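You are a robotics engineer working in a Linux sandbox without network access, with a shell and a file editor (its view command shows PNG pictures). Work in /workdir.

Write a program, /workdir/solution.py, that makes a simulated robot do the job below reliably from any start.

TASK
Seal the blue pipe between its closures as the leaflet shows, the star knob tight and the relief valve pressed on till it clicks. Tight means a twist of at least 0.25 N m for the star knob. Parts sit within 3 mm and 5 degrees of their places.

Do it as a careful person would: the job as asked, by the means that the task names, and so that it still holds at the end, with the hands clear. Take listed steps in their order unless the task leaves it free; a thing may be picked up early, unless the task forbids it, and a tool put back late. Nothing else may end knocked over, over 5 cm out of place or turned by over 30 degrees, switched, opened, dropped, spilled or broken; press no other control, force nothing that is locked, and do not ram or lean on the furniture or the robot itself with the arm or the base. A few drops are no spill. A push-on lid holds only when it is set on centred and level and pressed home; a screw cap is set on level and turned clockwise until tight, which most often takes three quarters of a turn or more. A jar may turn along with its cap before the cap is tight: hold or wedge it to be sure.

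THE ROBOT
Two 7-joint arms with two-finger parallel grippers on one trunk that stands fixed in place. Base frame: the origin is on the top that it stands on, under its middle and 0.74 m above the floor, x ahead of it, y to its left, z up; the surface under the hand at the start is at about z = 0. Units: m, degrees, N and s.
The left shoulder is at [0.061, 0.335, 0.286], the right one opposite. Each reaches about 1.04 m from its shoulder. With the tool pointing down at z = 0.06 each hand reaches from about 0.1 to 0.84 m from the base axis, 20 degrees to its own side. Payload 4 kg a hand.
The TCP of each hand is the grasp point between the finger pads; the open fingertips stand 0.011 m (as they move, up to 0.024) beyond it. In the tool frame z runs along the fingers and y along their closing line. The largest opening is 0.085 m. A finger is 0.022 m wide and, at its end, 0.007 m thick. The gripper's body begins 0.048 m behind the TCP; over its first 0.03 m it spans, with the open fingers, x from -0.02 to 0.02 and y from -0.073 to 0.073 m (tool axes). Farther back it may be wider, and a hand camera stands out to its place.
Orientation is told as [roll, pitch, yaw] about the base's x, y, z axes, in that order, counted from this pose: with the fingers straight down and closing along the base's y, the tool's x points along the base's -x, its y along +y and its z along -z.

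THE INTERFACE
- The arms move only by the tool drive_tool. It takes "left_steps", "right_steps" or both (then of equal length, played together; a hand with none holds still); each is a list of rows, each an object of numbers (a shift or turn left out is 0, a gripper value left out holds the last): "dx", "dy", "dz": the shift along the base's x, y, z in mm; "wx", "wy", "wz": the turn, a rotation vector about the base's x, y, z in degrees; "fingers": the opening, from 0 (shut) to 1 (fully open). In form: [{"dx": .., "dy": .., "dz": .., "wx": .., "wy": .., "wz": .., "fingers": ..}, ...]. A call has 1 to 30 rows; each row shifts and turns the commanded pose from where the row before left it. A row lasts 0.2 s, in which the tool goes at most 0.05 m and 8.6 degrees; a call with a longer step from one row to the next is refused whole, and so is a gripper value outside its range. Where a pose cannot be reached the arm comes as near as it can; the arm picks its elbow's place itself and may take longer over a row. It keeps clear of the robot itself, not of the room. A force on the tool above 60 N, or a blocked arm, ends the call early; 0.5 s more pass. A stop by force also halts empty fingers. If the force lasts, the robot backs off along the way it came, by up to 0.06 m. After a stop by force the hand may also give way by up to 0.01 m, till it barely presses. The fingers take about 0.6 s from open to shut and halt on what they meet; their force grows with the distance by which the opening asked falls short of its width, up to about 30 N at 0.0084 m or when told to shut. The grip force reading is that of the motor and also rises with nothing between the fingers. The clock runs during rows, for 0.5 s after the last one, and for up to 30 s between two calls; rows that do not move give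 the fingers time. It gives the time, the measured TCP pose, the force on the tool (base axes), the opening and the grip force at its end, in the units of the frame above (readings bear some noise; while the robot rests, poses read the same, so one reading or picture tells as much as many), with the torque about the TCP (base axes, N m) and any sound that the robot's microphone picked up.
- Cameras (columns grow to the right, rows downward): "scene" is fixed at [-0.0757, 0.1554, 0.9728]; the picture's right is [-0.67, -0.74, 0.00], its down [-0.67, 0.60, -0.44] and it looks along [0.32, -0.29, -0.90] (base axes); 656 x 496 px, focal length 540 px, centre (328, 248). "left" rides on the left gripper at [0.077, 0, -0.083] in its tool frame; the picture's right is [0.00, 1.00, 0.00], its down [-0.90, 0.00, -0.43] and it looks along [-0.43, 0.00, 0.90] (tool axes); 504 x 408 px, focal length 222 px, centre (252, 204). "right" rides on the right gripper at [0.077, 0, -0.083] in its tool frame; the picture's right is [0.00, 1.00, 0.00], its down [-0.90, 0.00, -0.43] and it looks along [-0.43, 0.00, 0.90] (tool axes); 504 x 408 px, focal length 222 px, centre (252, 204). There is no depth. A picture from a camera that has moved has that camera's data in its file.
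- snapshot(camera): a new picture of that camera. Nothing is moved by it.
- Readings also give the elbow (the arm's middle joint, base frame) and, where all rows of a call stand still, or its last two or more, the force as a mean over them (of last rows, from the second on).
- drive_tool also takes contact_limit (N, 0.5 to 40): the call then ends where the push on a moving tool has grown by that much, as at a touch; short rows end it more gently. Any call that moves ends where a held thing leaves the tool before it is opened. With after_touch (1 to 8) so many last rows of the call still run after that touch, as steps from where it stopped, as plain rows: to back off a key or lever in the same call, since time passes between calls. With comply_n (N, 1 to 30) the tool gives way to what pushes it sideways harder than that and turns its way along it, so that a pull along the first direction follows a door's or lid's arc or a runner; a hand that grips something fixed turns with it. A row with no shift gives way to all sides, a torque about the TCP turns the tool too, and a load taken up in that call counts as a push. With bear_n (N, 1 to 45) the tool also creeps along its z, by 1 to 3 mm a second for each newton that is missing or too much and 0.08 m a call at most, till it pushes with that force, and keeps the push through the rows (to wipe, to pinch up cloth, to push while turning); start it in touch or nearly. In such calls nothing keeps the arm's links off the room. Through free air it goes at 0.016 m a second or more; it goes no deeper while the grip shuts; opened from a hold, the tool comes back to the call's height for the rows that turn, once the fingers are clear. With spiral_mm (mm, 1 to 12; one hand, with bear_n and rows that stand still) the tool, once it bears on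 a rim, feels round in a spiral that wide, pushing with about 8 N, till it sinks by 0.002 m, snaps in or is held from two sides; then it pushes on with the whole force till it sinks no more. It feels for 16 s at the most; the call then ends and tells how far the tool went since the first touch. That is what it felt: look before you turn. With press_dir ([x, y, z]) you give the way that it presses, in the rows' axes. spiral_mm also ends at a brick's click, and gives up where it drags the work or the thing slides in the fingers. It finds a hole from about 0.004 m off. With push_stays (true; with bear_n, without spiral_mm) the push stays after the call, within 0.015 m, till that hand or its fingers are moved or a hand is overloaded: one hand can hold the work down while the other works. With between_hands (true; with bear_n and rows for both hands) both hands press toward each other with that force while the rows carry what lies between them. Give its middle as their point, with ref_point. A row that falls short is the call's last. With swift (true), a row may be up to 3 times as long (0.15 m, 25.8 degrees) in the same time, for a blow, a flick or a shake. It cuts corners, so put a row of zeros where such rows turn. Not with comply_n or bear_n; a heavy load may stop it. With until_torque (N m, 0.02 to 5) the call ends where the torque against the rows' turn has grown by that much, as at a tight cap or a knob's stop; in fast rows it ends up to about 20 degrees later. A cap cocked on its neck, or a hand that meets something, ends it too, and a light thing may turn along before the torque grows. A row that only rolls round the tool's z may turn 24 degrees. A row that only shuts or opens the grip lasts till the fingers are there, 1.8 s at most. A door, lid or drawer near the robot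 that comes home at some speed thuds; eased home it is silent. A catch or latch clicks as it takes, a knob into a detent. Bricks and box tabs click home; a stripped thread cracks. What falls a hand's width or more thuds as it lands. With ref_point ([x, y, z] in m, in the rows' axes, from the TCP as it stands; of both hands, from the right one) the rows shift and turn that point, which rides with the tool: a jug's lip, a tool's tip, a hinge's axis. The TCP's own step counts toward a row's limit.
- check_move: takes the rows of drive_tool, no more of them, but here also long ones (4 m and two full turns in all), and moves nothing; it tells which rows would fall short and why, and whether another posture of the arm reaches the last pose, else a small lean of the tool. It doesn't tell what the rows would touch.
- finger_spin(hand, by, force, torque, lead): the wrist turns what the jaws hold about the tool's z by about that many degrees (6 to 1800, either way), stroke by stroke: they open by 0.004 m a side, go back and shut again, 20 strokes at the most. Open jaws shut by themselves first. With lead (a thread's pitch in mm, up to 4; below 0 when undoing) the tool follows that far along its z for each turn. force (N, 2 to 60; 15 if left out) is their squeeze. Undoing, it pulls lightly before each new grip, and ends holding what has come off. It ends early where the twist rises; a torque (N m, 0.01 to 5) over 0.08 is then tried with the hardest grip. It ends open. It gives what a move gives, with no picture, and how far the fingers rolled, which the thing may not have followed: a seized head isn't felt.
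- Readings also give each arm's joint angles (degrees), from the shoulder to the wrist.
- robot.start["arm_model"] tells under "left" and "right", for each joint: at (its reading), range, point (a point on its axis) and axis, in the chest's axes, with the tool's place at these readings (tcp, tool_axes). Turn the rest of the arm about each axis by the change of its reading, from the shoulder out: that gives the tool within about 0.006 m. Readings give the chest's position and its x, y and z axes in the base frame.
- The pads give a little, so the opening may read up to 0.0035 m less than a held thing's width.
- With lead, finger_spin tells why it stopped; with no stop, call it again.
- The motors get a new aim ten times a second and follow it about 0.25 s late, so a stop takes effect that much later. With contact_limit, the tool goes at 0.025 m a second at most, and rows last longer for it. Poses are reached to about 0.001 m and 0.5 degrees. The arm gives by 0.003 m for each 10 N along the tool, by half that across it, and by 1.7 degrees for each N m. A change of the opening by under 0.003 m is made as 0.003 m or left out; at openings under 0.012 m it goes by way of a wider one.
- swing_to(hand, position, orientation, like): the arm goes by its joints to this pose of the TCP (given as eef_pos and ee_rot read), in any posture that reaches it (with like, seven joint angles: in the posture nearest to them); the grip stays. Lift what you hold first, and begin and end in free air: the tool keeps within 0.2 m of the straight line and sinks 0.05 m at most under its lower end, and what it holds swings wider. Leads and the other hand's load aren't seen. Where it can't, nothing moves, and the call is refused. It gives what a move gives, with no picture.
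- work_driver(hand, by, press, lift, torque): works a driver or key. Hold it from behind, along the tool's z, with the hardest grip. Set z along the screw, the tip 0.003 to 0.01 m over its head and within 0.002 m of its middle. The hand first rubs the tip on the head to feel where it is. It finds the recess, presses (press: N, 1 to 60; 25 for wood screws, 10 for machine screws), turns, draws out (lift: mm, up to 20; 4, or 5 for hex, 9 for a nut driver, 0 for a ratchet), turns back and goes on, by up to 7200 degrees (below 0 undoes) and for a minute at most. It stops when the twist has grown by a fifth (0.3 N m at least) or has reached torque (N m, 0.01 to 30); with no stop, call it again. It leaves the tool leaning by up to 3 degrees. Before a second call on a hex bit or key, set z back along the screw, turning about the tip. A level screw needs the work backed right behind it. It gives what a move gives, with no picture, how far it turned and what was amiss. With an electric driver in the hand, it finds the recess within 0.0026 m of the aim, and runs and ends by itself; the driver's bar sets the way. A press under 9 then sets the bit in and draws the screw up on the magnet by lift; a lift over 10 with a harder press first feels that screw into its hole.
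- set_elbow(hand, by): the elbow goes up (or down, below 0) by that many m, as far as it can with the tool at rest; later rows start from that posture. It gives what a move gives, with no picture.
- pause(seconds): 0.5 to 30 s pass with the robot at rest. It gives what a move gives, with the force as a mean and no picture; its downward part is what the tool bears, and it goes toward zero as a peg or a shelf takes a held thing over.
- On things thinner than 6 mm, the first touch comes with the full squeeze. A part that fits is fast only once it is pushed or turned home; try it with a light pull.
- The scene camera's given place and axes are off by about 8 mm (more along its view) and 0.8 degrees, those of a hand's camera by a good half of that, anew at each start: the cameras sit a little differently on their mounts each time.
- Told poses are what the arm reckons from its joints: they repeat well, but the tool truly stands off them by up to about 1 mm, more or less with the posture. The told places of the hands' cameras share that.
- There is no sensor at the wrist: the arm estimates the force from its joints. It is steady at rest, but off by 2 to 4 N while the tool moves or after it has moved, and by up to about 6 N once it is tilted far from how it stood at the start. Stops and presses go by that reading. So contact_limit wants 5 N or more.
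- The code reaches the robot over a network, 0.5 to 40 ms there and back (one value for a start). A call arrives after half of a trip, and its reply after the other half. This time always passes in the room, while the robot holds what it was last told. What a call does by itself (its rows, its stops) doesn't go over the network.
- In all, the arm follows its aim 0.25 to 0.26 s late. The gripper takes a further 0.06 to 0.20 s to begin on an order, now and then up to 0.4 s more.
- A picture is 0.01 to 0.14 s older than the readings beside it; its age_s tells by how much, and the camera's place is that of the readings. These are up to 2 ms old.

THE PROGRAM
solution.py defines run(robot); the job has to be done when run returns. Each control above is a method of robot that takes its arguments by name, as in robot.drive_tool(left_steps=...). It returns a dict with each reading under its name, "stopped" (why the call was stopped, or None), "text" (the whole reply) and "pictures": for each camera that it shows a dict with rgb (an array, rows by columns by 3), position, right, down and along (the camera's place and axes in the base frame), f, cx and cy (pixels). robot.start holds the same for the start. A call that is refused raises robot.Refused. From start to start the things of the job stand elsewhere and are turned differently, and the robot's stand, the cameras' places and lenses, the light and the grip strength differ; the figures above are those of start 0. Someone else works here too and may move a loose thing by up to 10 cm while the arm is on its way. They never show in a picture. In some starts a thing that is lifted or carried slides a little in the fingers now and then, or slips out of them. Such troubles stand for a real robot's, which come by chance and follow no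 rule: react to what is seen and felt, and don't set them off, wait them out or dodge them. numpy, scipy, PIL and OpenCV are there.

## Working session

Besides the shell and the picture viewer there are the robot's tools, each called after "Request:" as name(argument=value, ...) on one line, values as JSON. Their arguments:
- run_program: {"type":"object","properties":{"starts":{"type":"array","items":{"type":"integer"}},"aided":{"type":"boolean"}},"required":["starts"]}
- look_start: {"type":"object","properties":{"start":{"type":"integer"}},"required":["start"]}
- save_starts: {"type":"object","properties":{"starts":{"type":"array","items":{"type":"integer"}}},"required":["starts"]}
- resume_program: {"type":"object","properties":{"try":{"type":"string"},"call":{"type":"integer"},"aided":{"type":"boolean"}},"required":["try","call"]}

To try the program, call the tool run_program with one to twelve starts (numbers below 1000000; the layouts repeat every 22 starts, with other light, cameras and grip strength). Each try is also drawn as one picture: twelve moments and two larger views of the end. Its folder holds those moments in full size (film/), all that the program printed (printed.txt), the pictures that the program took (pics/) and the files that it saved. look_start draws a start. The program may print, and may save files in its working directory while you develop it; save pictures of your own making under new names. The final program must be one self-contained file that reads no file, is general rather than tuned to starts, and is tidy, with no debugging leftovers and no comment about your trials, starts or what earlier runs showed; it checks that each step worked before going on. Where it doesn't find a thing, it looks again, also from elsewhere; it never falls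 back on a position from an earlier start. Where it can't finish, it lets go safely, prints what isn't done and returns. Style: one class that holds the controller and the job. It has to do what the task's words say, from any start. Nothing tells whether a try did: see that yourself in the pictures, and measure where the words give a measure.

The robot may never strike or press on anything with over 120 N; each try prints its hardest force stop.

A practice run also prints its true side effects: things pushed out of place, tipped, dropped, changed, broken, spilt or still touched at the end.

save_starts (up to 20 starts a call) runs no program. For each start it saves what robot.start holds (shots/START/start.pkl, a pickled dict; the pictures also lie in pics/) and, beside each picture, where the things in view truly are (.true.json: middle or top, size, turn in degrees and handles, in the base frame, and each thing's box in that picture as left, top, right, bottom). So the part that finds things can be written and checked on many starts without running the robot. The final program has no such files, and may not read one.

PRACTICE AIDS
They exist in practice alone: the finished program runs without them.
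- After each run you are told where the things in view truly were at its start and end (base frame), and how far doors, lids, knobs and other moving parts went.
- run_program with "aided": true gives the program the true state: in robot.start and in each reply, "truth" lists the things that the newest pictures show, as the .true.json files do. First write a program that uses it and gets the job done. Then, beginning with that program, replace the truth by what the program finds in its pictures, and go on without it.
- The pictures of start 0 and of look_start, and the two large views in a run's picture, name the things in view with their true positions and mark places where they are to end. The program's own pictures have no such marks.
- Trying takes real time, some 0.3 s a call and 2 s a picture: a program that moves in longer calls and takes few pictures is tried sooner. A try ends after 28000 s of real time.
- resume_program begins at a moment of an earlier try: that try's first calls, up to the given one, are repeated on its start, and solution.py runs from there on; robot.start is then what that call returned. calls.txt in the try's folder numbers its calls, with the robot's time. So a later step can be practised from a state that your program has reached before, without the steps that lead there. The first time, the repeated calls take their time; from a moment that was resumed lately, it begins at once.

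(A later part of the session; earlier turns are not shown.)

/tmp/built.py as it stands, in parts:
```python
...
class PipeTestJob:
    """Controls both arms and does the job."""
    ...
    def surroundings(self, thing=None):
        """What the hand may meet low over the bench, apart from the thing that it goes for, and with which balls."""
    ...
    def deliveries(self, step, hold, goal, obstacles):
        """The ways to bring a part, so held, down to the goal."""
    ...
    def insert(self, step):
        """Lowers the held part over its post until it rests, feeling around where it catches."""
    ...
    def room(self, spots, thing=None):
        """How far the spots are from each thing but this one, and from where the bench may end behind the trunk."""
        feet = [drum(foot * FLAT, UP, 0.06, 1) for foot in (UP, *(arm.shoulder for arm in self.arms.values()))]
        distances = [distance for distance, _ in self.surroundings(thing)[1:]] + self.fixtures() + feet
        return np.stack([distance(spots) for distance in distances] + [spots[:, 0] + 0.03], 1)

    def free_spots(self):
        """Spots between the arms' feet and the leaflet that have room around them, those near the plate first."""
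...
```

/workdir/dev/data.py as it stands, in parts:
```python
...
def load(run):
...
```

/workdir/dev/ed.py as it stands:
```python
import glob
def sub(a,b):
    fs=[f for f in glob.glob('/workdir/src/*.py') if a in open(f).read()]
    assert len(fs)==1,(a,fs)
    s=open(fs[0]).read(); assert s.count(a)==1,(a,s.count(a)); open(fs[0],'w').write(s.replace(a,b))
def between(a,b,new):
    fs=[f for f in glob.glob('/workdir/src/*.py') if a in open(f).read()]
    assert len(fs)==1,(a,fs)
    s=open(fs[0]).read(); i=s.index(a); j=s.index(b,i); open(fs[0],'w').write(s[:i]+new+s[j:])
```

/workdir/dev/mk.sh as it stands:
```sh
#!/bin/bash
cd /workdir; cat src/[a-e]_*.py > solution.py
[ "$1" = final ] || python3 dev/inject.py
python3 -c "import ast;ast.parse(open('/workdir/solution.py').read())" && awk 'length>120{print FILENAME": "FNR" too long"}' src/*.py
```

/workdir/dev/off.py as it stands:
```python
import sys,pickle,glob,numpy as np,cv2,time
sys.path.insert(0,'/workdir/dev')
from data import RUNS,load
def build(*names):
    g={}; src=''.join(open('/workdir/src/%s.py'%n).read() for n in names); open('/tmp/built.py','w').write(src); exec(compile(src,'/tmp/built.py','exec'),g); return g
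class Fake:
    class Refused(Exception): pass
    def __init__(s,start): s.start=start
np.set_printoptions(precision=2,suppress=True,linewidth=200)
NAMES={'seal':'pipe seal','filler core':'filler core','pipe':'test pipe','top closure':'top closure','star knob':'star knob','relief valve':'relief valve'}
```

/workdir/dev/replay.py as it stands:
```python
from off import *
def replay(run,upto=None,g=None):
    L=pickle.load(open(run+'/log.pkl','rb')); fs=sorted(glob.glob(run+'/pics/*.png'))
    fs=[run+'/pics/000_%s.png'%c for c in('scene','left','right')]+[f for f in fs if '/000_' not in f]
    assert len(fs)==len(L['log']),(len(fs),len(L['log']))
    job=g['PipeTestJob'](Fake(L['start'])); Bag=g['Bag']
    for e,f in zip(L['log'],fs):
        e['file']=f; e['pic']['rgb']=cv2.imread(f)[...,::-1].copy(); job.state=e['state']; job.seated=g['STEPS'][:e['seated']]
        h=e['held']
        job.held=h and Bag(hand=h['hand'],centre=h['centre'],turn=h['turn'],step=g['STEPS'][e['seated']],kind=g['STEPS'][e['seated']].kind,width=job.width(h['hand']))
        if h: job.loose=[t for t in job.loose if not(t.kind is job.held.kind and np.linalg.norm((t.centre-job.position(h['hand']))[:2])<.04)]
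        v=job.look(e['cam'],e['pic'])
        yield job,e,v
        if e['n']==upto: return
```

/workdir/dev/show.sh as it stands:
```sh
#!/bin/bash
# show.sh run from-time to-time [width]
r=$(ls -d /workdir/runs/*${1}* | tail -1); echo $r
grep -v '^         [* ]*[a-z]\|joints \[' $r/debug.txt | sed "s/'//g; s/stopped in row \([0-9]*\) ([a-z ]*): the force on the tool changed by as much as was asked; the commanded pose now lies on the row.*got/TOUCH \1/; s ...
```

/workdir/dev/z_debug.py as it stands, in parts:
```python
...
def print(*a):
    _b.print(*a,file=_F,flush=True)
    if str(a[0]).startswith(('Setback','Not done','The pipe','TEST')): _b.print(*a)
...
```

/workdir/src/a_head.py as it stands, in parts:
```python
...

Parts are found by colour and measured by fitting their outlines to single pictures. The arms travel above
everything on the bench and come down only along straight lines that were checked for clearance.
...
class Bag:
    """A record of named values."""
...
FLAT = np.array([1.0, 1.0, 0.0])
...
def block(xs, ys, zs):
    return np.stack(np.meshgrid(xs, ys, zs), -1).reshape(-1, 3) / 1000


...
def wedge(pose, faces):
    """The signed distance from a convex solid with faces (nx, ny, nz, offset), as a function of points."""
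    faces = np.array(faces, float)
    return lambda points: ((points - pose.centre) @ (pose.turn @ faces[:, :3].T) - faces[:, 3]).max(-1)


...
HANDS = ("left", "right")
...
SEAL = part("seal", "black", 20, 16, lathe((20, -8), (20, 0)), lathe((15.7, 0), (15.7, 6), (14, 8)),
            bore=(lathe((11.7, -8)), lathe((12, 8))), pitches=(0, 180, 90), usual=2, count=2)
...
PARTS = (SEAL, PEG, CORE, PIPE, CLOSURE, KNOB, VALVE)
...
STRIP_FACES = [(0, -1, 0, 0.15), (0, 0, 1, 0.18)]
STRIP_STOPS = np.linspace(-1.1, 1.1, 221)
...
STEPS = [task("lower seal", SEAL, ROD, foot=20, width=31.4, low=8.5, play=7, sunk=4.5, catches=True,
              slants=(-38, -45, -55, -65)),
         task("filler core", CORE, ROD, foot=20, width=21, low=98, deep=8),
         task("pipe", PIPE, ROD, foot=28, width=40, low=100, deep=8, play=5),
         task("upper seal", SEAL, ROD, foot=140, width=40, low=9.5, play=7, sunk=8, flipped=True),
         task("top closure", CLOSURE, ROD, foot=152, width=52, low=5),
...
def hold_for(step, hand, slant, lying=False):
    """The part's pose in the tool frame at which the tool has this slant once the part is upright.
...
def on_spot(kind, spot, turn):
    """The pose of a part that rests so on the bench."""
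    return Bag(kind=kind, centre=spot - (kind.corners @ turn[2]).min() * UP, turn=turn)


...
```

```bash
cd /workdir; python3 - <<'EOF'
import sys; sys.path.insert(0,'/workdir/dev')
from ed import *
between('''    def from_wall(self, points):''','''    def surroundings''','''    def along_wall(self, points, values):
        """For each point, the value that belongs to its stretch of the wall."""
        return np.interp((points - self.wall.centre) @ self.wall.turn[:, 0], STRIP_STOPS, values)

    def from_wall(self, points):
        """The distance from the wall, whose line may be 4 degrees off unless the bench was seen right up to it."""
        limits = np.maximum(self.wall.bare_to, -0.01 - 0.07 * np.abs(STRIP_STOPS))
        return self.along_wall(points, limits) - (points - self.wall.centre) @ self.wall.turn[:, 1]

    def strip(self):
        """The distance from those stretches of the strip along the wall that have not been seen bare."""
        whole, cluttered = wedge(self.wall, STRIP_FACES), STRIP_STOPS[self.wall.bare_to < -0.05]
        aside = np.abs(STRIP_STOPS[:, None] - cluttered).min(1)
        return lambda points: np.maximum(whole(points), self.along_wall(points, aside))

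''')
EOF
dev/mk.sh; cat dev/v9.py; cat dev/z_drop.py dev/z_lean.py
```

```text
from off import *
from replay import replay
import os
g=build('a_head','b_robot','c_see','d_move','e_job'); globals().update({k:v for k,v in g.items() if k[0]!='_'})
seen=set()
for d in sorted(glob.glob('../runs/0[1-4]*_start*'))[::-1][int(sys.argv[1])::2]:
    n=int(d.split('start')[1])%22
    if n in seen or not os.path.exists(d+'/log.pkl'): continue
    seen.add(n); T={}
    try:
        for job,e,v in replay(d,40,g):
            for x in e['truth'] or []:
                if x['name'] in('reagent bottle','retain box','leaflet'): T[x['name']]=np.array(x['centre'])
    except Exception as x: print(d,repr(x)); continue
    w=job.wall; s=['.' if b else '#' for b in w.bare[::2]]; out=[]
    for k,c in T.items():
        a=(c-w.centre)@w.turn; i=int(round((a[0]+1.1)/.02)); s[i]=k.split()[-1][2].upper() if s[i]=='#' else '!'
        if k!='leaflet': out.append((round(1000*float(job.strip()(c*FLAT)))))
    print('%2d'%n,''.join(s),out,flush=True)

# ---- test: let go of parts in mid-air
_DROP={}
_SEED=1; _P=.4
def _init(s,r,robot):
    g=np.random.default_rng([_SEED,int(abs(s.position('left')).sum()*1e4)])
    for st in STEPS:
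        if g.random()<_P: _DROP[st.name]=(g.choice(['lift','lift','way','post']),g.random(3))
    print('DROPS',_DROP)
_wrap('__init__',_init)
def _letgo(s,mode):
    h=s.held
    if h and _DROP.get(h.step.name,[0])[0]==mode:
        r=_DROP.pop(h.step.name)[1]
        if mode=='post': s.drive(h.hand,s.position(h.hand)+0.05*(r-.5)*FLAT-0.03*r[2]*UP)
        print('LETGO',h.step.name,mode,1000*s.foot_height())
        s.call('drive_tool',**{h.hand+'_steps':[{'fingers':(h.width+0.006)/0.085},{},{},{}]})
_old_rise=PipeTestJob.rise
def _rise(s,hand):
    h=s.held
    if h and h.hand==hand and _DROP.get(h.step.name,[0])[0]=='lift':
        s.drive(hand,s.position(hand)+(0.05+0.15*_DROP[h.step.name][1][0])*UP); _letgo(s,'lift')
    _old_rise(s,hand)
PipeTestJob.rise=_rise
_old_swing=PipeTestJob.swing
def _swing(s,hand,a,b):
    h=s.held
    if h and h.hand==hand and _DROP.get(h.step.name,[0])[0]=='way':
        _old_swing(s,hand,a,(a+b)/2); _letgo(s,'way')
    _old_swing(s,hand,a,b)
PipeTestJob.swing=_swing
_wrap('carry',lambda s,r,*a:_letgo(s,'post'))
def _truth(s,r,*a):
    print('  TRUTH',[(x['name'],x['centre'],x.get('tilt')) for x in _LOG[-1]['truth'] or [] if s.fallen and x['name']==_NAMES[s.fallen[-1].name]])
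_wrap('recover',_truth)

# ---- test: lean each short part on the plate's edge; skip tightening
_DONE=set(); _G=np.random.default_rng(1)
_old_fetch=PipeTestJob.fetch
def _tr(s,step,what): print('  TRUTH',what,[(x['name'],x['centre'],x.get('tilt')) for x in _LOG[-1]['truth'] or [] if x['name']==_NAMES[step.kind.name]])
def _fetch(s,step):
    if step.name not in _DONE and not step.kind.slender:
        _DONE.add(step.name); s.survey([step.kind]); G=np.random.default_rng([int(abs(s.plate.centre).sum()*1e3),STEPS.index(step)])
        things=[t for t in s.believed(step.kind) if t.turn[2]@step.turn[2]>.9]
        if things:
            flip=G.random()<.4
            if flip: s.take(step,s.plan(step,things[0],None,SLANTS)); s.hand_over(inverted(step))
            st=inverted(step) if flip else step
            for _ in range(30):
                out=G.uniform(.002,.009)*(1 if step.kind is not CLOSURE else 1.6); sg=G.choice([-1,1])
                local=(G.uniform(-.07,.07),sg*(.045+out),PLATE_TOP) if G.random()<.7 else (sg*(.08+out),G.uniform(-.035,.035),PLATE_TOP)
                goal=on_spot(step.kind,s.plate.centre+s.plate.turn@local,st.turn)
                if np.linalg.norm((goal.centre-s.on_post(ROD,0))[:2])<.055 or np.linalg.norm((goal.centre-s.on_post(NIPPLE,0))[:2])<.04: continue
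                if flip:
                    if not s.deliveries(st,s.held,goal,s.surroundings()): continue
                else:
                    plan=s.plan(step,things[0],goal,SLANTS)
                    if not plan: continue
                    s.take(step,plan)
                s.fallen.append(step.kind); s.put_down(st,goal); s.loose=[t for t in s.loose if np.linalg.norm(t.centre-goal.centre)>.04]; s.search_around=goal.centre; break
            else: print('  TRUTH no way to lean it')
        if s.held: s.put_aside()
        s.survey([step.kind]); _tr(s,step,'leaning'); print('  TRUTH seen',[((1000*t.centre).round(),round(angle_between(t.turn[:,2],UP)),round(t.credit,2)) for t in s.believed(step.kind)])
    _old_fetch(s,step)
PipeTestJob.fetch=_fetch
def _tighten(s,step): raise SystemExit
PipeTestJob.tighten=_tighten
_run2=_run
def _run(robot):
    try: _run2(robot)
    except SystemExit: print('TEST COMPLETE')
```

```bash
cd /workdir/dev; sed -i 's/w.bare\[::2\]/w.bare_to[::2]>=-.05/' v9.py; (timeout 550 python3 v9.py 0 > /tmp/w0.txt 2>&1 &) ; timeout 560 python3 v9.py 1 > /tmp/w1.txt 2>&1; cat /tmp/w0.txt /tmp/w1.txt
```

```text
 8 ##..#########.########...###........##......######.##A....#######.......####T########X######################### [0, 0]
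11 ##.#######################...............##############A####################T########X######################### [0, 13]
 7 #####.#########.............................##########..!###############T########X###############............## [0, 0]
 4 ######################################################A############################T########X################## [0, 0]
13 ########################.#############################A###################.#####T##########################..## [0]
 5 ######################################..################A##.##############....######T########X################# [0, 0]
12 ###########..########..............###################A#######################T########X####################### [0, 0]
 9 ##############################...........###############A##############.....####T############################## [0]
 2 ################################.............###########A###############T########X############################# [0, 0]
10 #####################..........................#######A######################################################## []
 1 ###########...########...................################A#####################T############################### [0]
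 6 ############..########................##################A######################T############################.## [0]
18 #######################.................##############A##############.....##################################### []
16 ######.########.................................##.#####A###################################################### []
18 ######################...........##..#################A#################..############################.......## []
10 ####################..#.....................##########A##########################################....########## []
12 #############..#################..............########A########################T#########################..#### [0]
17 #################..#######................###############A############...........###T########################## [0]
 2 ################............................##....######A###############T########X############################# [0, 0]
 1 #########################################################A####################T################################ [0]
 7 ##################...........................############A###############T########X############################ [0, 0]
 3 ######################################........#########A####################################################### []
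 4 ###############################...........###########A###############...###..#####T########X################### [0, 0]
 6 ##########...########.......................###########A##############...#####T################################ [0]
 8 ########...########..##############.........#########A######################T########X###################....## [0, 0]
19 ##############################.........########################...#########..###############################.## []
13 ######################################################A#########################T##########################..## [0]
 5 ################################..........##############A############################T######################### [0]
11 #######..############.....................#############A###################T########X##############..........## [0, 0]
../runs/013_start20 KeyError('seated')
../runs/013_start15 KeyError('seated')
../runs/012_start9 KeyError('seated')
../runs/012_start0 KeyError('seated')
../runs/011_start16 KeyError('seated')
```

```bash
cd /workdir; grep -h "Setback" runs/042_*/debug.txt | cut -c1-200; dev/show.sh 042_start11 640 684 240
```

```text
Setback: there is no free way for the left arm
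Setback: the grip on the seal failed
Setback: the grip on the seal failed
Setback: the seal is not where it was
Setback: the grip on the seal failed
Setback: it found no way there; nothing moved
Setback: something is in the way of the right hand
/workdir/runs/042_start11
 640.5 l drive 1x{fingers: 0.61} -> [ 227. -233.8 37.4] [59.7, 9.2, 166.3] F [-0.5, -6.4, 7.6] w 51.8 0.0 
 643.4 l drive 12x{dz: 19.7} -> [ 228. -230.9 270.1] [59.4, 9.0, 166.4] F [0.7, -3.0, -0.3] w 52.6 0.0 
 644.2 l drive 1x{dz: 4.25} -> [ 227.7 -231. 274.9] [59.5, 9.0, 166.4] F [1.3, -4.0, 0.2] w 52.9 0.0 
 649.3 l swing_to dev1 -> [ 118.3 -167.3 279. ] [-15.7, 34.9, 26.6] F [-0.1, -0.6, -0.6] w 52.9 0.0 
 654.5 l swing_to dev1 -> [169.2 -36.1 323. ] [-0.2, -0.2, -75.2] F [1.8, -1.1, 0.7] w 52.9 0.0 
 LOOK 66 left 0.9s plate q0.77 s0.98 u2.1 [ 189.2 -122.1] yaw-115.1 e[-0.8 -0.1 -0.5]
 LOOK 67 scene 1.2s plate q0.68 s0.99 u29.7 [ 197.1 -127.1] yaw-114.8 e[ 7.1 -5.1 -0.5]
 662.8 l swing_to dev8 -> [373. 329.1 369.3] [-0.1, 0.0, 19.4] F [0.4, -1.1, -0.6] w 52.9 0.0 
 664.0 r drive 1x{fingers: 1.0} -> [ 211.3 -340.3 450.6] [163.1, 58.5, 61.8] F [4.5, -2.6, -0.5] w 85.3 0.0 
 668.1 r swing_to dev1 -> [ 200.4 -165.1 283.3] [11.2, 47.2, 5.0] F [0.6, 0.8, -1.3] w 85.3 0.0 
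 671.1 r swing_to dev1 -> [216.7 54.8 267.3] [-0.2, 0.0, 44.9] F [0.4, 0.6, 0.2] w 85.3 0.0 
 LOOK 68 right 0.5s plate q0.78 s0.58 u3.0 [ 189.8 -122.1] yaw-115.0 e[-0.2 -0.1 -0.5]
 673.0 r drive 4x{dx: -0.06, dy: -0.14, dz: -23.89, wx: 0.04, wy: 0.04, wz: 0.02} -> [215.9 54. 170.9] [0.2, 0.1, 44.9] F [0.7, 0.5, 0.8] w 85.3 0.0 
 LOOK 69 right 0.4s plate q0.83 s0.33 u4.5 [ 189.7 -122.2] yaw-115.3 e[-0.3 -0.2 -0.5]
 674.6 r drive 1x{fingers: 0.68} -> [216. 53.9 171.1] [0.3, 0.0, 44.9] F [0.8, 0.5, 0.9] w 58.3 0.1 
 675.9 r drive 3x{dx: 0.19, dy: 0.21, dz: -26.45, wx: -0.07, wy: -0.07, wz: 0.03} -> [216.7 54.4 91.1] [0.0, -0.2, 45.4] F [1.1, 0.3, 0.7] w 58.3 0.1 
 LOOK 70 right 0.4s noplate [(0.92, 0.13)]
 679.2 r drive 2x{dx: 0.11, dy: 0.13, dz: -29.68, wx: -0.07, wy: 0.07, wz: -0.2} {contact_limit: 12} -> [216.7 54.4 32.3] [0.0, -0.1, 44.8] F [1.4, -0.5, 0.7] w 58.3 0.0 
 LOOK 71 right 0.5s noplate [(0.78, 0.06)]
 680.7 r drive 1x{fingers: 0.39} -> [216.9 54.5 32.5] [0.2, 0.4, 44.8] F [0.9, -0.2, 0.1] w 33.1 0.1 
 681.8 r drive 1x{fingers: 0.68} -> [216.9 54.5 32.4] [0.2, 0.4, 44.8] F [1.1, -0.2, 0.3] w 58.3 0.1 
Setback: the grip on the seal failed
 683.1 l drive 1x{fingers: 0.68} -> [373. 329.3 369.3] [-0.1, 0.0, 19.4] F [0.9, -0.3, -0.5] w 58.7 0.0 
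```

```bash
cd /workdir; python3 - <<'EOF'
import cv2,glob,numpy as np,pickle
L=pickle.load(open('/workdir/runs/042_start11/log.pkl','rb'))
fs=sorted(glob.glob('/workdir/runs/042_start11/pics/*.png'))
fs=[0,0,0]+[f for f in fs if '/000_' not in f]
sel=[(e,f) for e,f in zip(L['log'],fs) if e['n'] in (64,65,68,69,70,71)]
for e,f in sel: print(e['n'],f,[(x['name'],x['centre'],x.get('size')) for x in e['truth'] or [] if 'seal' in x['name']])
a=[cv2.imread(f) for e,f in sel]
cv2.imwrite('/tmp/w.png',np.vstack([np.hstack(a[:3]),np.hstack(a[3:])]))
EOF
dev/show.sh 042_start11 600 641 240; grep -A8 "LOOK 71 " runs/042_start11/debug.txt | cut -c1-200
```

```text
64 /workdir/runs/042_start11/pics/396_right.png [('pipe seal', [0.217, 0.055, 0.008], [0.04, 0.04, 0.016]), ('pipe seal', [0.173, 0.159, 0.254], [0.04, 0.04, 0.016])]
65 /workdir/runs/042_start11/pics/421_left.png [('pipe seal', [0.217, 0.055, 0.008], [0.04, 0.04, 0.016]), ('pipe seal', [0.225, -0.25, 0.503], [0.04, 0.04, 0.016])]
68 /workdir/runs/042_start11/pics/435_right.png [('pipe seal', [0.217, 0.055, 0.008], [0.04, 0.04, 0.016]), ('pipe seal', [0.224, -0.26, 0.008], [0.04, 0.04, 0.016])]
69 /workdir/runs/042_start11/pics/437_right.png [('pipe seal', [0.217, 0.055, 0.008], [0.04, 0.04, 0.016]), ('pipe seal', [0.224, -0.26, 0.008], [0.04, 0.04, 0.016])]
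70 /workdir/runs/042_start11/pics/440_right.png [('pipe seal', [0.217, 0.055, 0.008], [0.04, 0.04, 0.016]), ('pipe seal', [0.224, -0.26, 0.008], [0.04, 0.04, 0.016])]
71 /workdir/runs/042_start11/pics/442_right.png [('pipe seal', [0.217, 0.055, 0.008], [0.04, 0.04, 0.016]), ('pipe seal', [0.224, -0.26, 0.008], [0.04, 0.04, 0.016])]
/workdir/runs/042_start11
 602.7 l swing_to dev1 -> [472.6 50.1 380.6] [22.3, 26.6, 144.7] F [1.1, -1.0, 1.5] w 57.6 0.1 
 606.1 l swing_to dev2 -> [ 226.9 -231.6 513.8] [59.5, 8.9, 166.2] F [1.0, -0.9, 2.2] w 57.6 0.1 
 607.1 l drive 2x{dx: -2.86, dy: -21.43, dz: -12.62, wx: -0.05, wy: 0.07, wz: 0.1} -> [ 221.3 -274.4 488.3] [59.8, 8.4, 166.5] F [0.9, -1.0, 0.1] w 57.6 0.1 
 608.8 l drive 6x{dx: -0.66, dy: -4.29, dz: -2.46, wx: 0.01, wy: -0.07, wz: -0.01} {contact_limit: 8} -> [ 216.9 -299.7 473.2] [59.7, 9.1, 166.5] F [1.4, -2.5, 0.6] w 57.6 0.1 
 609.5 l drive 1x{dx: 0.45, dy: -0.46, dz: 0.37, wx: 0.14, wy: 0.29, wz: -0.08} -> [ 218. -300.7 473.4] [59.3, 8.7, 166.5] F [1.5, -3.1, 0.1] w 57.6 0.1 
 610.3 l drive 1x{dx: -0.65, dy: 0.54, dz: 0.17, wx: -0.34, wy: -0.01, wz: -0.14} -> [ 217.4 -299.6 474.5] [59.7, 9.1, 166.6] F [1.2, -3.7, -1.0] w 57.6 0.1 
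 611.0 l drive 1x{dx: -0.05, dy: -0.56, dz: -0.93, wx: 0.14, wy: 0.29, wz: -0.18} -> [ 216.7 -300. 473.2] [60.1, 8.7, 166.1] F [0.4, -1.8, 0.6] w 57.6 0.1 
 612.1 l drive 1x{fingers: 0.39} -> [ 217.1 -300.3 472.9] [59.8, 8.5, 166.1] F [1.9, -1.7, -0.8] w 34.9 7.8 
 612.9 r drive 1x{fingers: 0.32} -> [ 211.3 -340.4 450.8] [163.0, 58.4, 61.8] F [4.2, -3.6, 0.7] w 26.3 7.3 
 613.8 r drive 1x{fingers: 0.36} -> [ 211.3 -340.4 450.7] [163.0, 58.5, 61.8] F [4.5, -2.3, -0.5] w 31.0 1.6 
 615.1 r drive 1x{fingers: 0.39} -> [ 211.3 -340.4 450.6] [163.0, 58.5, 61.8] F [4.4, -2.7, -0.3] w 33.5 0.1 
 616.0 r drive 1x{fingers: 0.58} -> [ 211.3 -340.4 450.6] [163.0, 58.5, 61.8] F [4.4, -2.7, -0.1] w 49.7 0.0 
 616.7 l drive 1x{fingers: 0.39} -> [ 217.1 -300.7 473.3] [59.8, 8.5, 166.1] F [3.5, -2.5, -0.7] w 33.8 3.2 
 619.1 l drive 9x{dx: 1.16, dy: 7.68, dz: 4.47, wx: 0.01, wy: -0.04, wz: 0.04} -> [ 227.8 -231.3 514. ] [59.5, 9.1, 166.4] F [0.4, -2.7, 0.2] w 33.8 3.8 
 LOOK 65 left 0.2s noplate [(0.69, 0.06)] | HELD q[0.78, 0.84, 0.84, 0.12, 0.82, 0.31, 0.47] s0.80 d[-0.1 -0. 0.3] r[-0.1 0. -0. ] e[0.3 0.3 0.3] T120 now e[0.5 0.6 0.5] T120
 639.5 l drive 17x{dz: -29.15} {contact_limit: 6} -> [ 228.6 -231.1 33.8] [59.5, 9.0, 166.4] F [0.7, -1.6, 2.9] w 33.8 4.1 ["TOUCH 17"]
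 640.5 l drive 1x{fingers: 0.61} -> [ 227. -233.8 37.4] [59.7, 9.2, 166.3] F [-0.5, -6.4, 7.6] w 51.8 0.0 
   LOOK 71 right 0.5s noplate [(0.78, 0.06)]
         knob[ 174. -368.] p0 q0.92 l0.15 u1.7 | *seal[217.  55.] p0 q0.90 l0.15 u0.9 e[ 0.  -0.3 -0. ] | closure[  59. -442.] p0 q0.91 l0.15 u2.6 | valve[ 178. -454.] p90 q0.90 l0.15 u2.2 | pipe[ -9.
      joints [ 42.7  45.3 -37.4 111.4  43.9  38.5 116.9]
    680.7 r drive 1x{'fingers': 0.39}  -> [216.9  54.5  32.5] [0.2, 0.4, 44.8] F [0.9, -0.2, 0.1] w 33.1 0.1 
    681.8 r drive 1x{'fingers': 0.68}  -> [216.9  54.5  32.4] [0.2, 0.4, 44.8] F [1.1, -0.2, 0.3] w 58.3 0.1 
Setback: the grip on the seal failed
    683.1 l drive 1x{'fingers': 0.68}  -> [373.  329.3 369.3] [-0.1, 0.0, 19.4] F [0.9, -0.3, -0.5] w 58.7 0.0 
    686.1 r drive 12x{'dz': 18.51}  -> [216.8  54.8 254.3] [0.2, 0.3, 44.8] F [1.7, 0.2, -0.7] w 58.3 0.0 
   LOOK 72 scene 0.8s plate q0.68 s0.99 u29.7 [ 197.1 -127.1] yaw-114.8 e[ 7.1 -5.1 -0.5]
```

View /tmp/w.png

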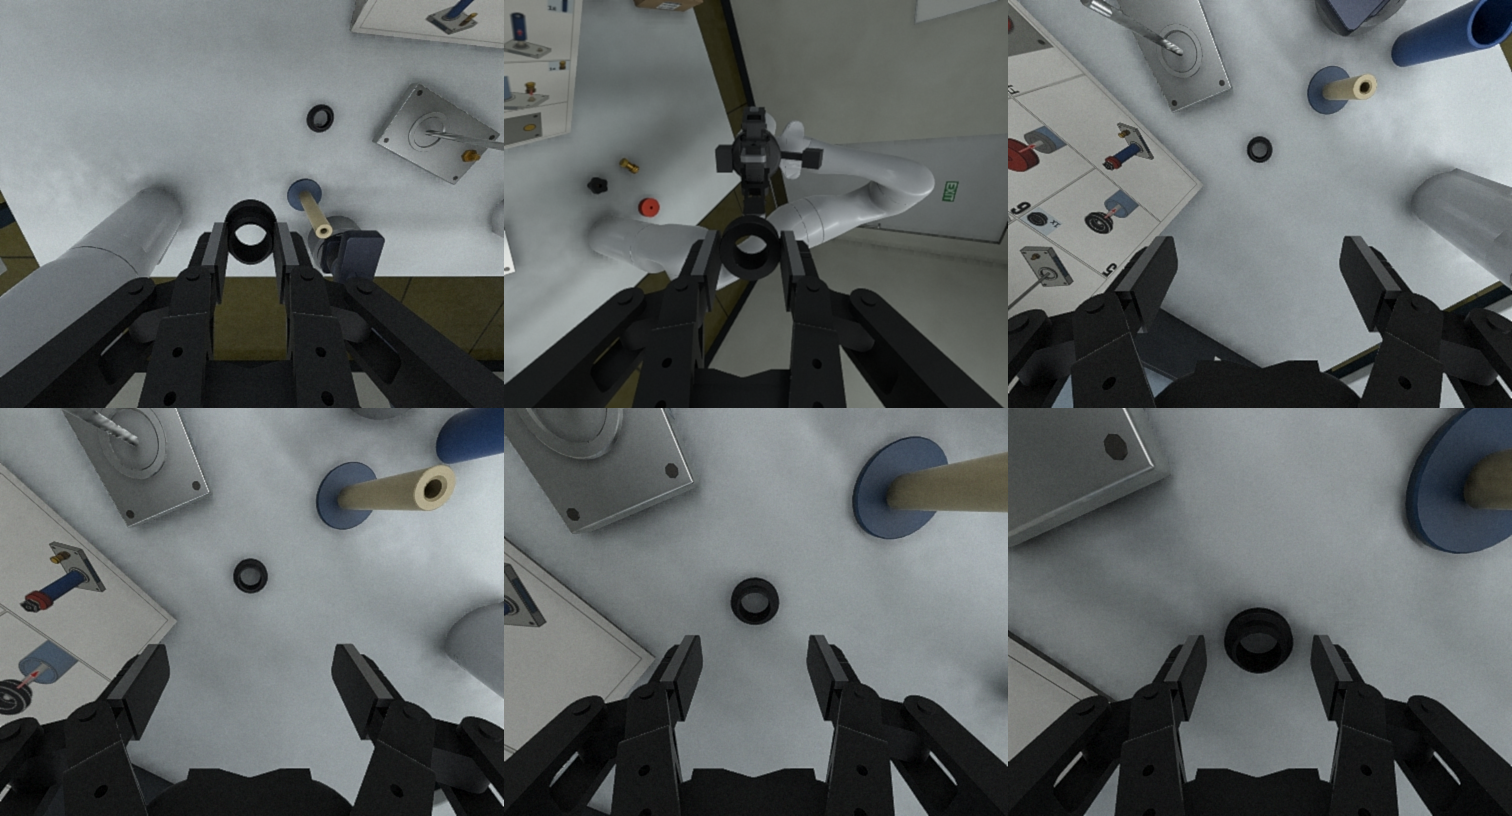

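```bash
cd /workdir/dev; cat > v13.py <<'EOF'
# cache job states after the survey, one per layout
from off import *
from replay import replay
import os,copy
g=build('a_head','b_robot','c_see','d_move','e_job'); globals().update({k:v for k,v in g.items() if k[0]!='_'})
seen=set(); todo=[]
for d in sorted(glob.glob('../runs/0[1-4]*_start*'))[::-1]:
    n=int(d.split('start')[1])%22
    if n in seen or not os.path.exists(d+'/log.pkl'): continue
    L=pickle.load(open(d+'/log.pkl','rb'))
    if 'seated' not in L['log'][0]: continue
    seen.add(n); todo.append((n,d))
def plain(x):
    if isinstance(x,Bag):
        if x in PARTS: return ('KIND',PARTS.index(x))
        return ('BAG',{k:plain(v) for k,v in vars(x).items() if k not in('view','blob','pictures')})
    if isinstance(x,list): return [plain(v) for v in x]
    if isinstance(x,dict): return {k:plain(v) for k,v in x.items()}
    return x
out={}
for n,d in todo[int(sys.argv[1])::2]:
    for job,e,v in replay(d,40,g):
        if e['held']: break
        snap=dict(run=d,state={k:v for k,v in job.state.items() if k!='pictures'},**{k:plain(getattr(job,k)) for k in('plate','leaflet','wall','loose','mounts')})
    out[n]=snap; print(n,d,len(snap['loose']),flush=True)
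pickle.dump(out,open('lay%s.pkl'%sys.argv[1],'wb'))
EOF
(timeout 550 python3 v13.py 0 > /tmp/w0.txt 2>&1 &) ; timeout 560 python3 v13.py 1 > /tmp/w1.txt 2>&1; sleep 5; cat /tmp/w0.txt /tmp/w1.txt
```

```text
8 ../runs/042_start8 8
11 ../runs/042_start11 8
7 ../runs/041_start7 8
4 ../runs/041_start4 8
13 ../runs/041_start13 8
2 ../runs/040_start2 8
9 ../runs/039_start9 8
6 ../runs/029_start28 8
15 #################............................####..###################################################.......## []
../runs/013_start21 KeyError('seated')
../runs/013_start19 KeyError('seated')
../runs/013_start17 KeyError('seated')
../runs/013_start14 KeyError('seated')
../runs/011_start3 KeyError('seated')
18 ../runs/042_start18 8
10 ../runs/042_start10 8
12 ../runs/041_start56 8
17 ../runs/041_start17 8
5 ../runs/040_start5 9
1 ../runs/040_start1 8
3 ../runs/039_start3 8
16 ../runs/022_start16 9
19 ../runs/021_start19 9
```

```bash
cd /workdir/dev; sleep 45; cat /tmp/w0.txt | tr -d '\0' | grep runs; ls -la lay*.pkl; cat > lay.py <<'EOF'
from off import *
g=build('a_head','b_robot','c_see','d_move','e_job'); globals().update({k:v for k,v in g.items() if k[0]!='_'})
def revive(x):
    if isinstance(x,tuple) and len(x)==2 and isinstance(x[0],str):
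        return PARTS[x[1]] if x[0]=='KIND' else Bag(**{k:revive(v) for k,v in x[1].items()})
    if isinstance(x,list): return [revive(v) for v in x]
    if isinstance(x,dict): return {k:revive(v) for k,v in x.items()}
    return x
def layouts():
    D={}
    for k in (0,1): D.update(pickle.load(open('/workdir/dev/lay%d.pkl'%k,'rb')))
    for n in sorted(D):
        s=D[n]; L=pickle.load(open(s['run']+'/log.pkl','rb')); job=PipeTestJob(Fake(L['start'])); job.state=s['state']
        for k in('plate','leaflet','wall','loose','mounts'): setattr(job,k,revive(s[k]))
        yield n,job
EOF
cat > v14.py <<'EOF'
from lay import *
for n,job in layouts():
    t=time.time(); sp=job.free_spots(); ok=[]
    for hand in HANDS:
        st=STEPS[3]; hold=hold_for(st,hand,0)
        ok.append(sum(bool(job.deliveries(st,hold,on_spot(SEAL,s,st.turn),job.surroundings())) for s in sp))
    print(n,len(sp),ok,round(time.time()-t,1))
EOF
python3 v14.py
```

```text
8 ../runs/042_start8 8
11 ../runs/042_start11 8
7 ../runs/041_start7 8
4 ../runs/041_start4 8
13 ../runs/041_start13 8
2 ../runs/040_start2 8
9 ../runs/039_start9 8
6 ../runs/029_start28 8
20 ../runs/021_start20 8
15 ../runs/021_start15 8
../runs/013_start21 KeyError('seated')
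../runs/013_start19 KeyError('seated')
../runs/013_start17 KeyError('seated')
../runs/013_start14 KeyError('seated')
../runs/011_start3 KeyError('seated')
-rw-r--r-- 1 agent agent 2191206 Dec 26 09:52 lay0.pkl
-rw-r--r-- 1 agent agent 1972905 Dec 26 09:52 lay1.pkl
1 4 [4, 4] 0.5
2 2 [2, 1] 0.2
3 6 [2, 4] 0.6
4 6 [4, 5] 0.6
5 3 [1, 1] 0.1
6 3 [2, 2] 0.2
7 5 [3, 5] 0.4
8 5 [4, 4] 0.5
9 5 [2, 4] 0.3
10 8 [7, 7] 0.9
11 4 [2, 4] 0.4
12 3 [2, 2] 0.2
13 6 [6, 4] 0.6
15 8 [8, 6] 0.8
16 1 [1, 0] 0.1
17 7 [4, 3] 0.5
18 13 [9, 10] 1.4
19 15 [12, 9] 1.6
20 7 [5, 4] 0.6
```

```bash
cd /workdir; python3 - <<'EOF'
import sys; sys.path.insert(0,'/workdir/dev')
from ed import *
between('''        """Spots between the arms' feet and the leaflet''','''        room = self.room(spots).min(1)''','''        """Roomy spots between the arms' feet, the leaflet and the wall, those near the plate first."""
        feet = np.array([arm.shoulder * FLAT for arm in self.arms.values()])
        front = self.leaflet.centre + block((-210, 210), 0, 0) @ self.leaflet.turn.T
        corners = np.vstack([feet, front, feet + self.from_wall(feet)[:, None] * self.wall.turn[:, 1]])
        spots = self.random.dirichlet([0.25] * len(corners), 900) @ corners
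''')
EOF
cd dev; python3 v14.py; cat > v15.py <<'EOF'
from lay import *
import matplotlib; matplotlib.use('Agg')
import matplotlib.pyplot as P
f,A=P.subplots(4,5,figsize=(20,15))
for a,(n,job) in zip(A.ravel(),layouts()):
    sp=np.array(job.free_spots()); a.scatter(-sp[:,1],sp[:,0],c='g')
    for i,s in enumerate(sp): a.text(-s[1],s[0],str(i))
    for t in job.loose: a.scatter(-t.centre[1],t.centre[0],c='r')
    for o,b in((job.plate,[(-.08,-.045),(.08,-.045),(.08,.045),(-.08,.045),(-.08,-.045)]),(job.leaflet,[(-.21,0),(.21,0),(.21,.19),(-.21,.19),(-.21,0)]),(job.wall,[(-1,0),(1,0)])):
        p=o.centre+np.c_[b,np.zeros(len(b))]@o.turn.T; a.plot(-p[:,1],p[:,0],'k')
    a.scatter([0,.335,-.335],[0,.06,.06],c='b',s=300); a.set_xlim(-.8,.8); a.set_ylim(-.3,.9); a.set_aspect(1); a.set_title(str(n))
P.tight_layout(); P.savefig('/tmp/w.png',dpi=70)
EOF
python3 v15.py
```

```text
1 10 [7, 7] 0.9
2 8 [5, 4] 0.7
3 6 [3, 5] 0.5
4 10 [6, 7] 0.9
5 9 [5, 5] 0.7
6 9 [5, 6] 0.8
7 12 [8, 12] 1.1
8 11 [7, 9] 1.0
9 11 [6, 8] 0.9
10 11 [7, 9] 1.0
11 10 [6, 9] 0.9
12 7 [4, 2] 0.5
13 21 [19, 16] 2.1
15 18 [16, 15] 1.9
16 0 [0, 0] 0.0
17 15 [9, 8] 1.2
18 13 [10, 12] 1.3
19 22 [19, 14] 2.2
20 9 [7, 7] 0.8Traceback (most recent call last):
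  File "/workdir/dev/v15.py", line 2, in <module>
    import matplotlib; matplotlib.use('Agg')
    ^^^^^^^^^^^^^^^^^
ModuleNotFoundError: No module named 'matplotlib'
```

```bash
cd /workdir/dev; cat > v15.py <<'EOF'
from lay import *
T=[]
for n,job in layouts():
    im=np.full((300,400,3),255,np.uint8); px=lambda p:(int(200-250*p[1]),int(240-250*p[0]))
    for i,s in enumerate(job.free_spots()): cv2.circle(im,px(s),4,(0,160,0),-1); cv2.putText(im,str(i),px(s),0,.4,(0,0,0))
    for t in job.loose: cv2.circle(im,px(t.centre),5,(0,0,255),-1)
    for o,b in((job.plate,[(-.08,-.045),(.08,-.045),(.08,.045),(-.08,.045)]),(job.leaflet,[(-.21,0),(.21,0),(.21,.19),(-.21,.19)]),(job.wall,[(-1,0),(1,0)])):
        p=o.centre+np.c_[b,np.zeros(len(b))]@o.turn.T; cv2.polylines(im,[np.int32([px(q) for q in p])],True,(0,0,0))
    for p in((0,0),(.06,.335),(.06,-.335)): cv2.circle(im,px(p),15,(255,0,0),-1)
    cv2.putText(im,str(n),(5,20),0,.7,(0,0,0)); cv2.rectangle(im,(0,0),(399,299),(128,128,128)); T.append(im)
T+=[T[0]*0]*(20-len(T)); cv2.imwrite('/tmp/w.png',np.vstack([np.hstack(T[i:i+4]) for i in range(0,20,4)]))
EOF
python3 v15.py
```

```text
(no output)
```

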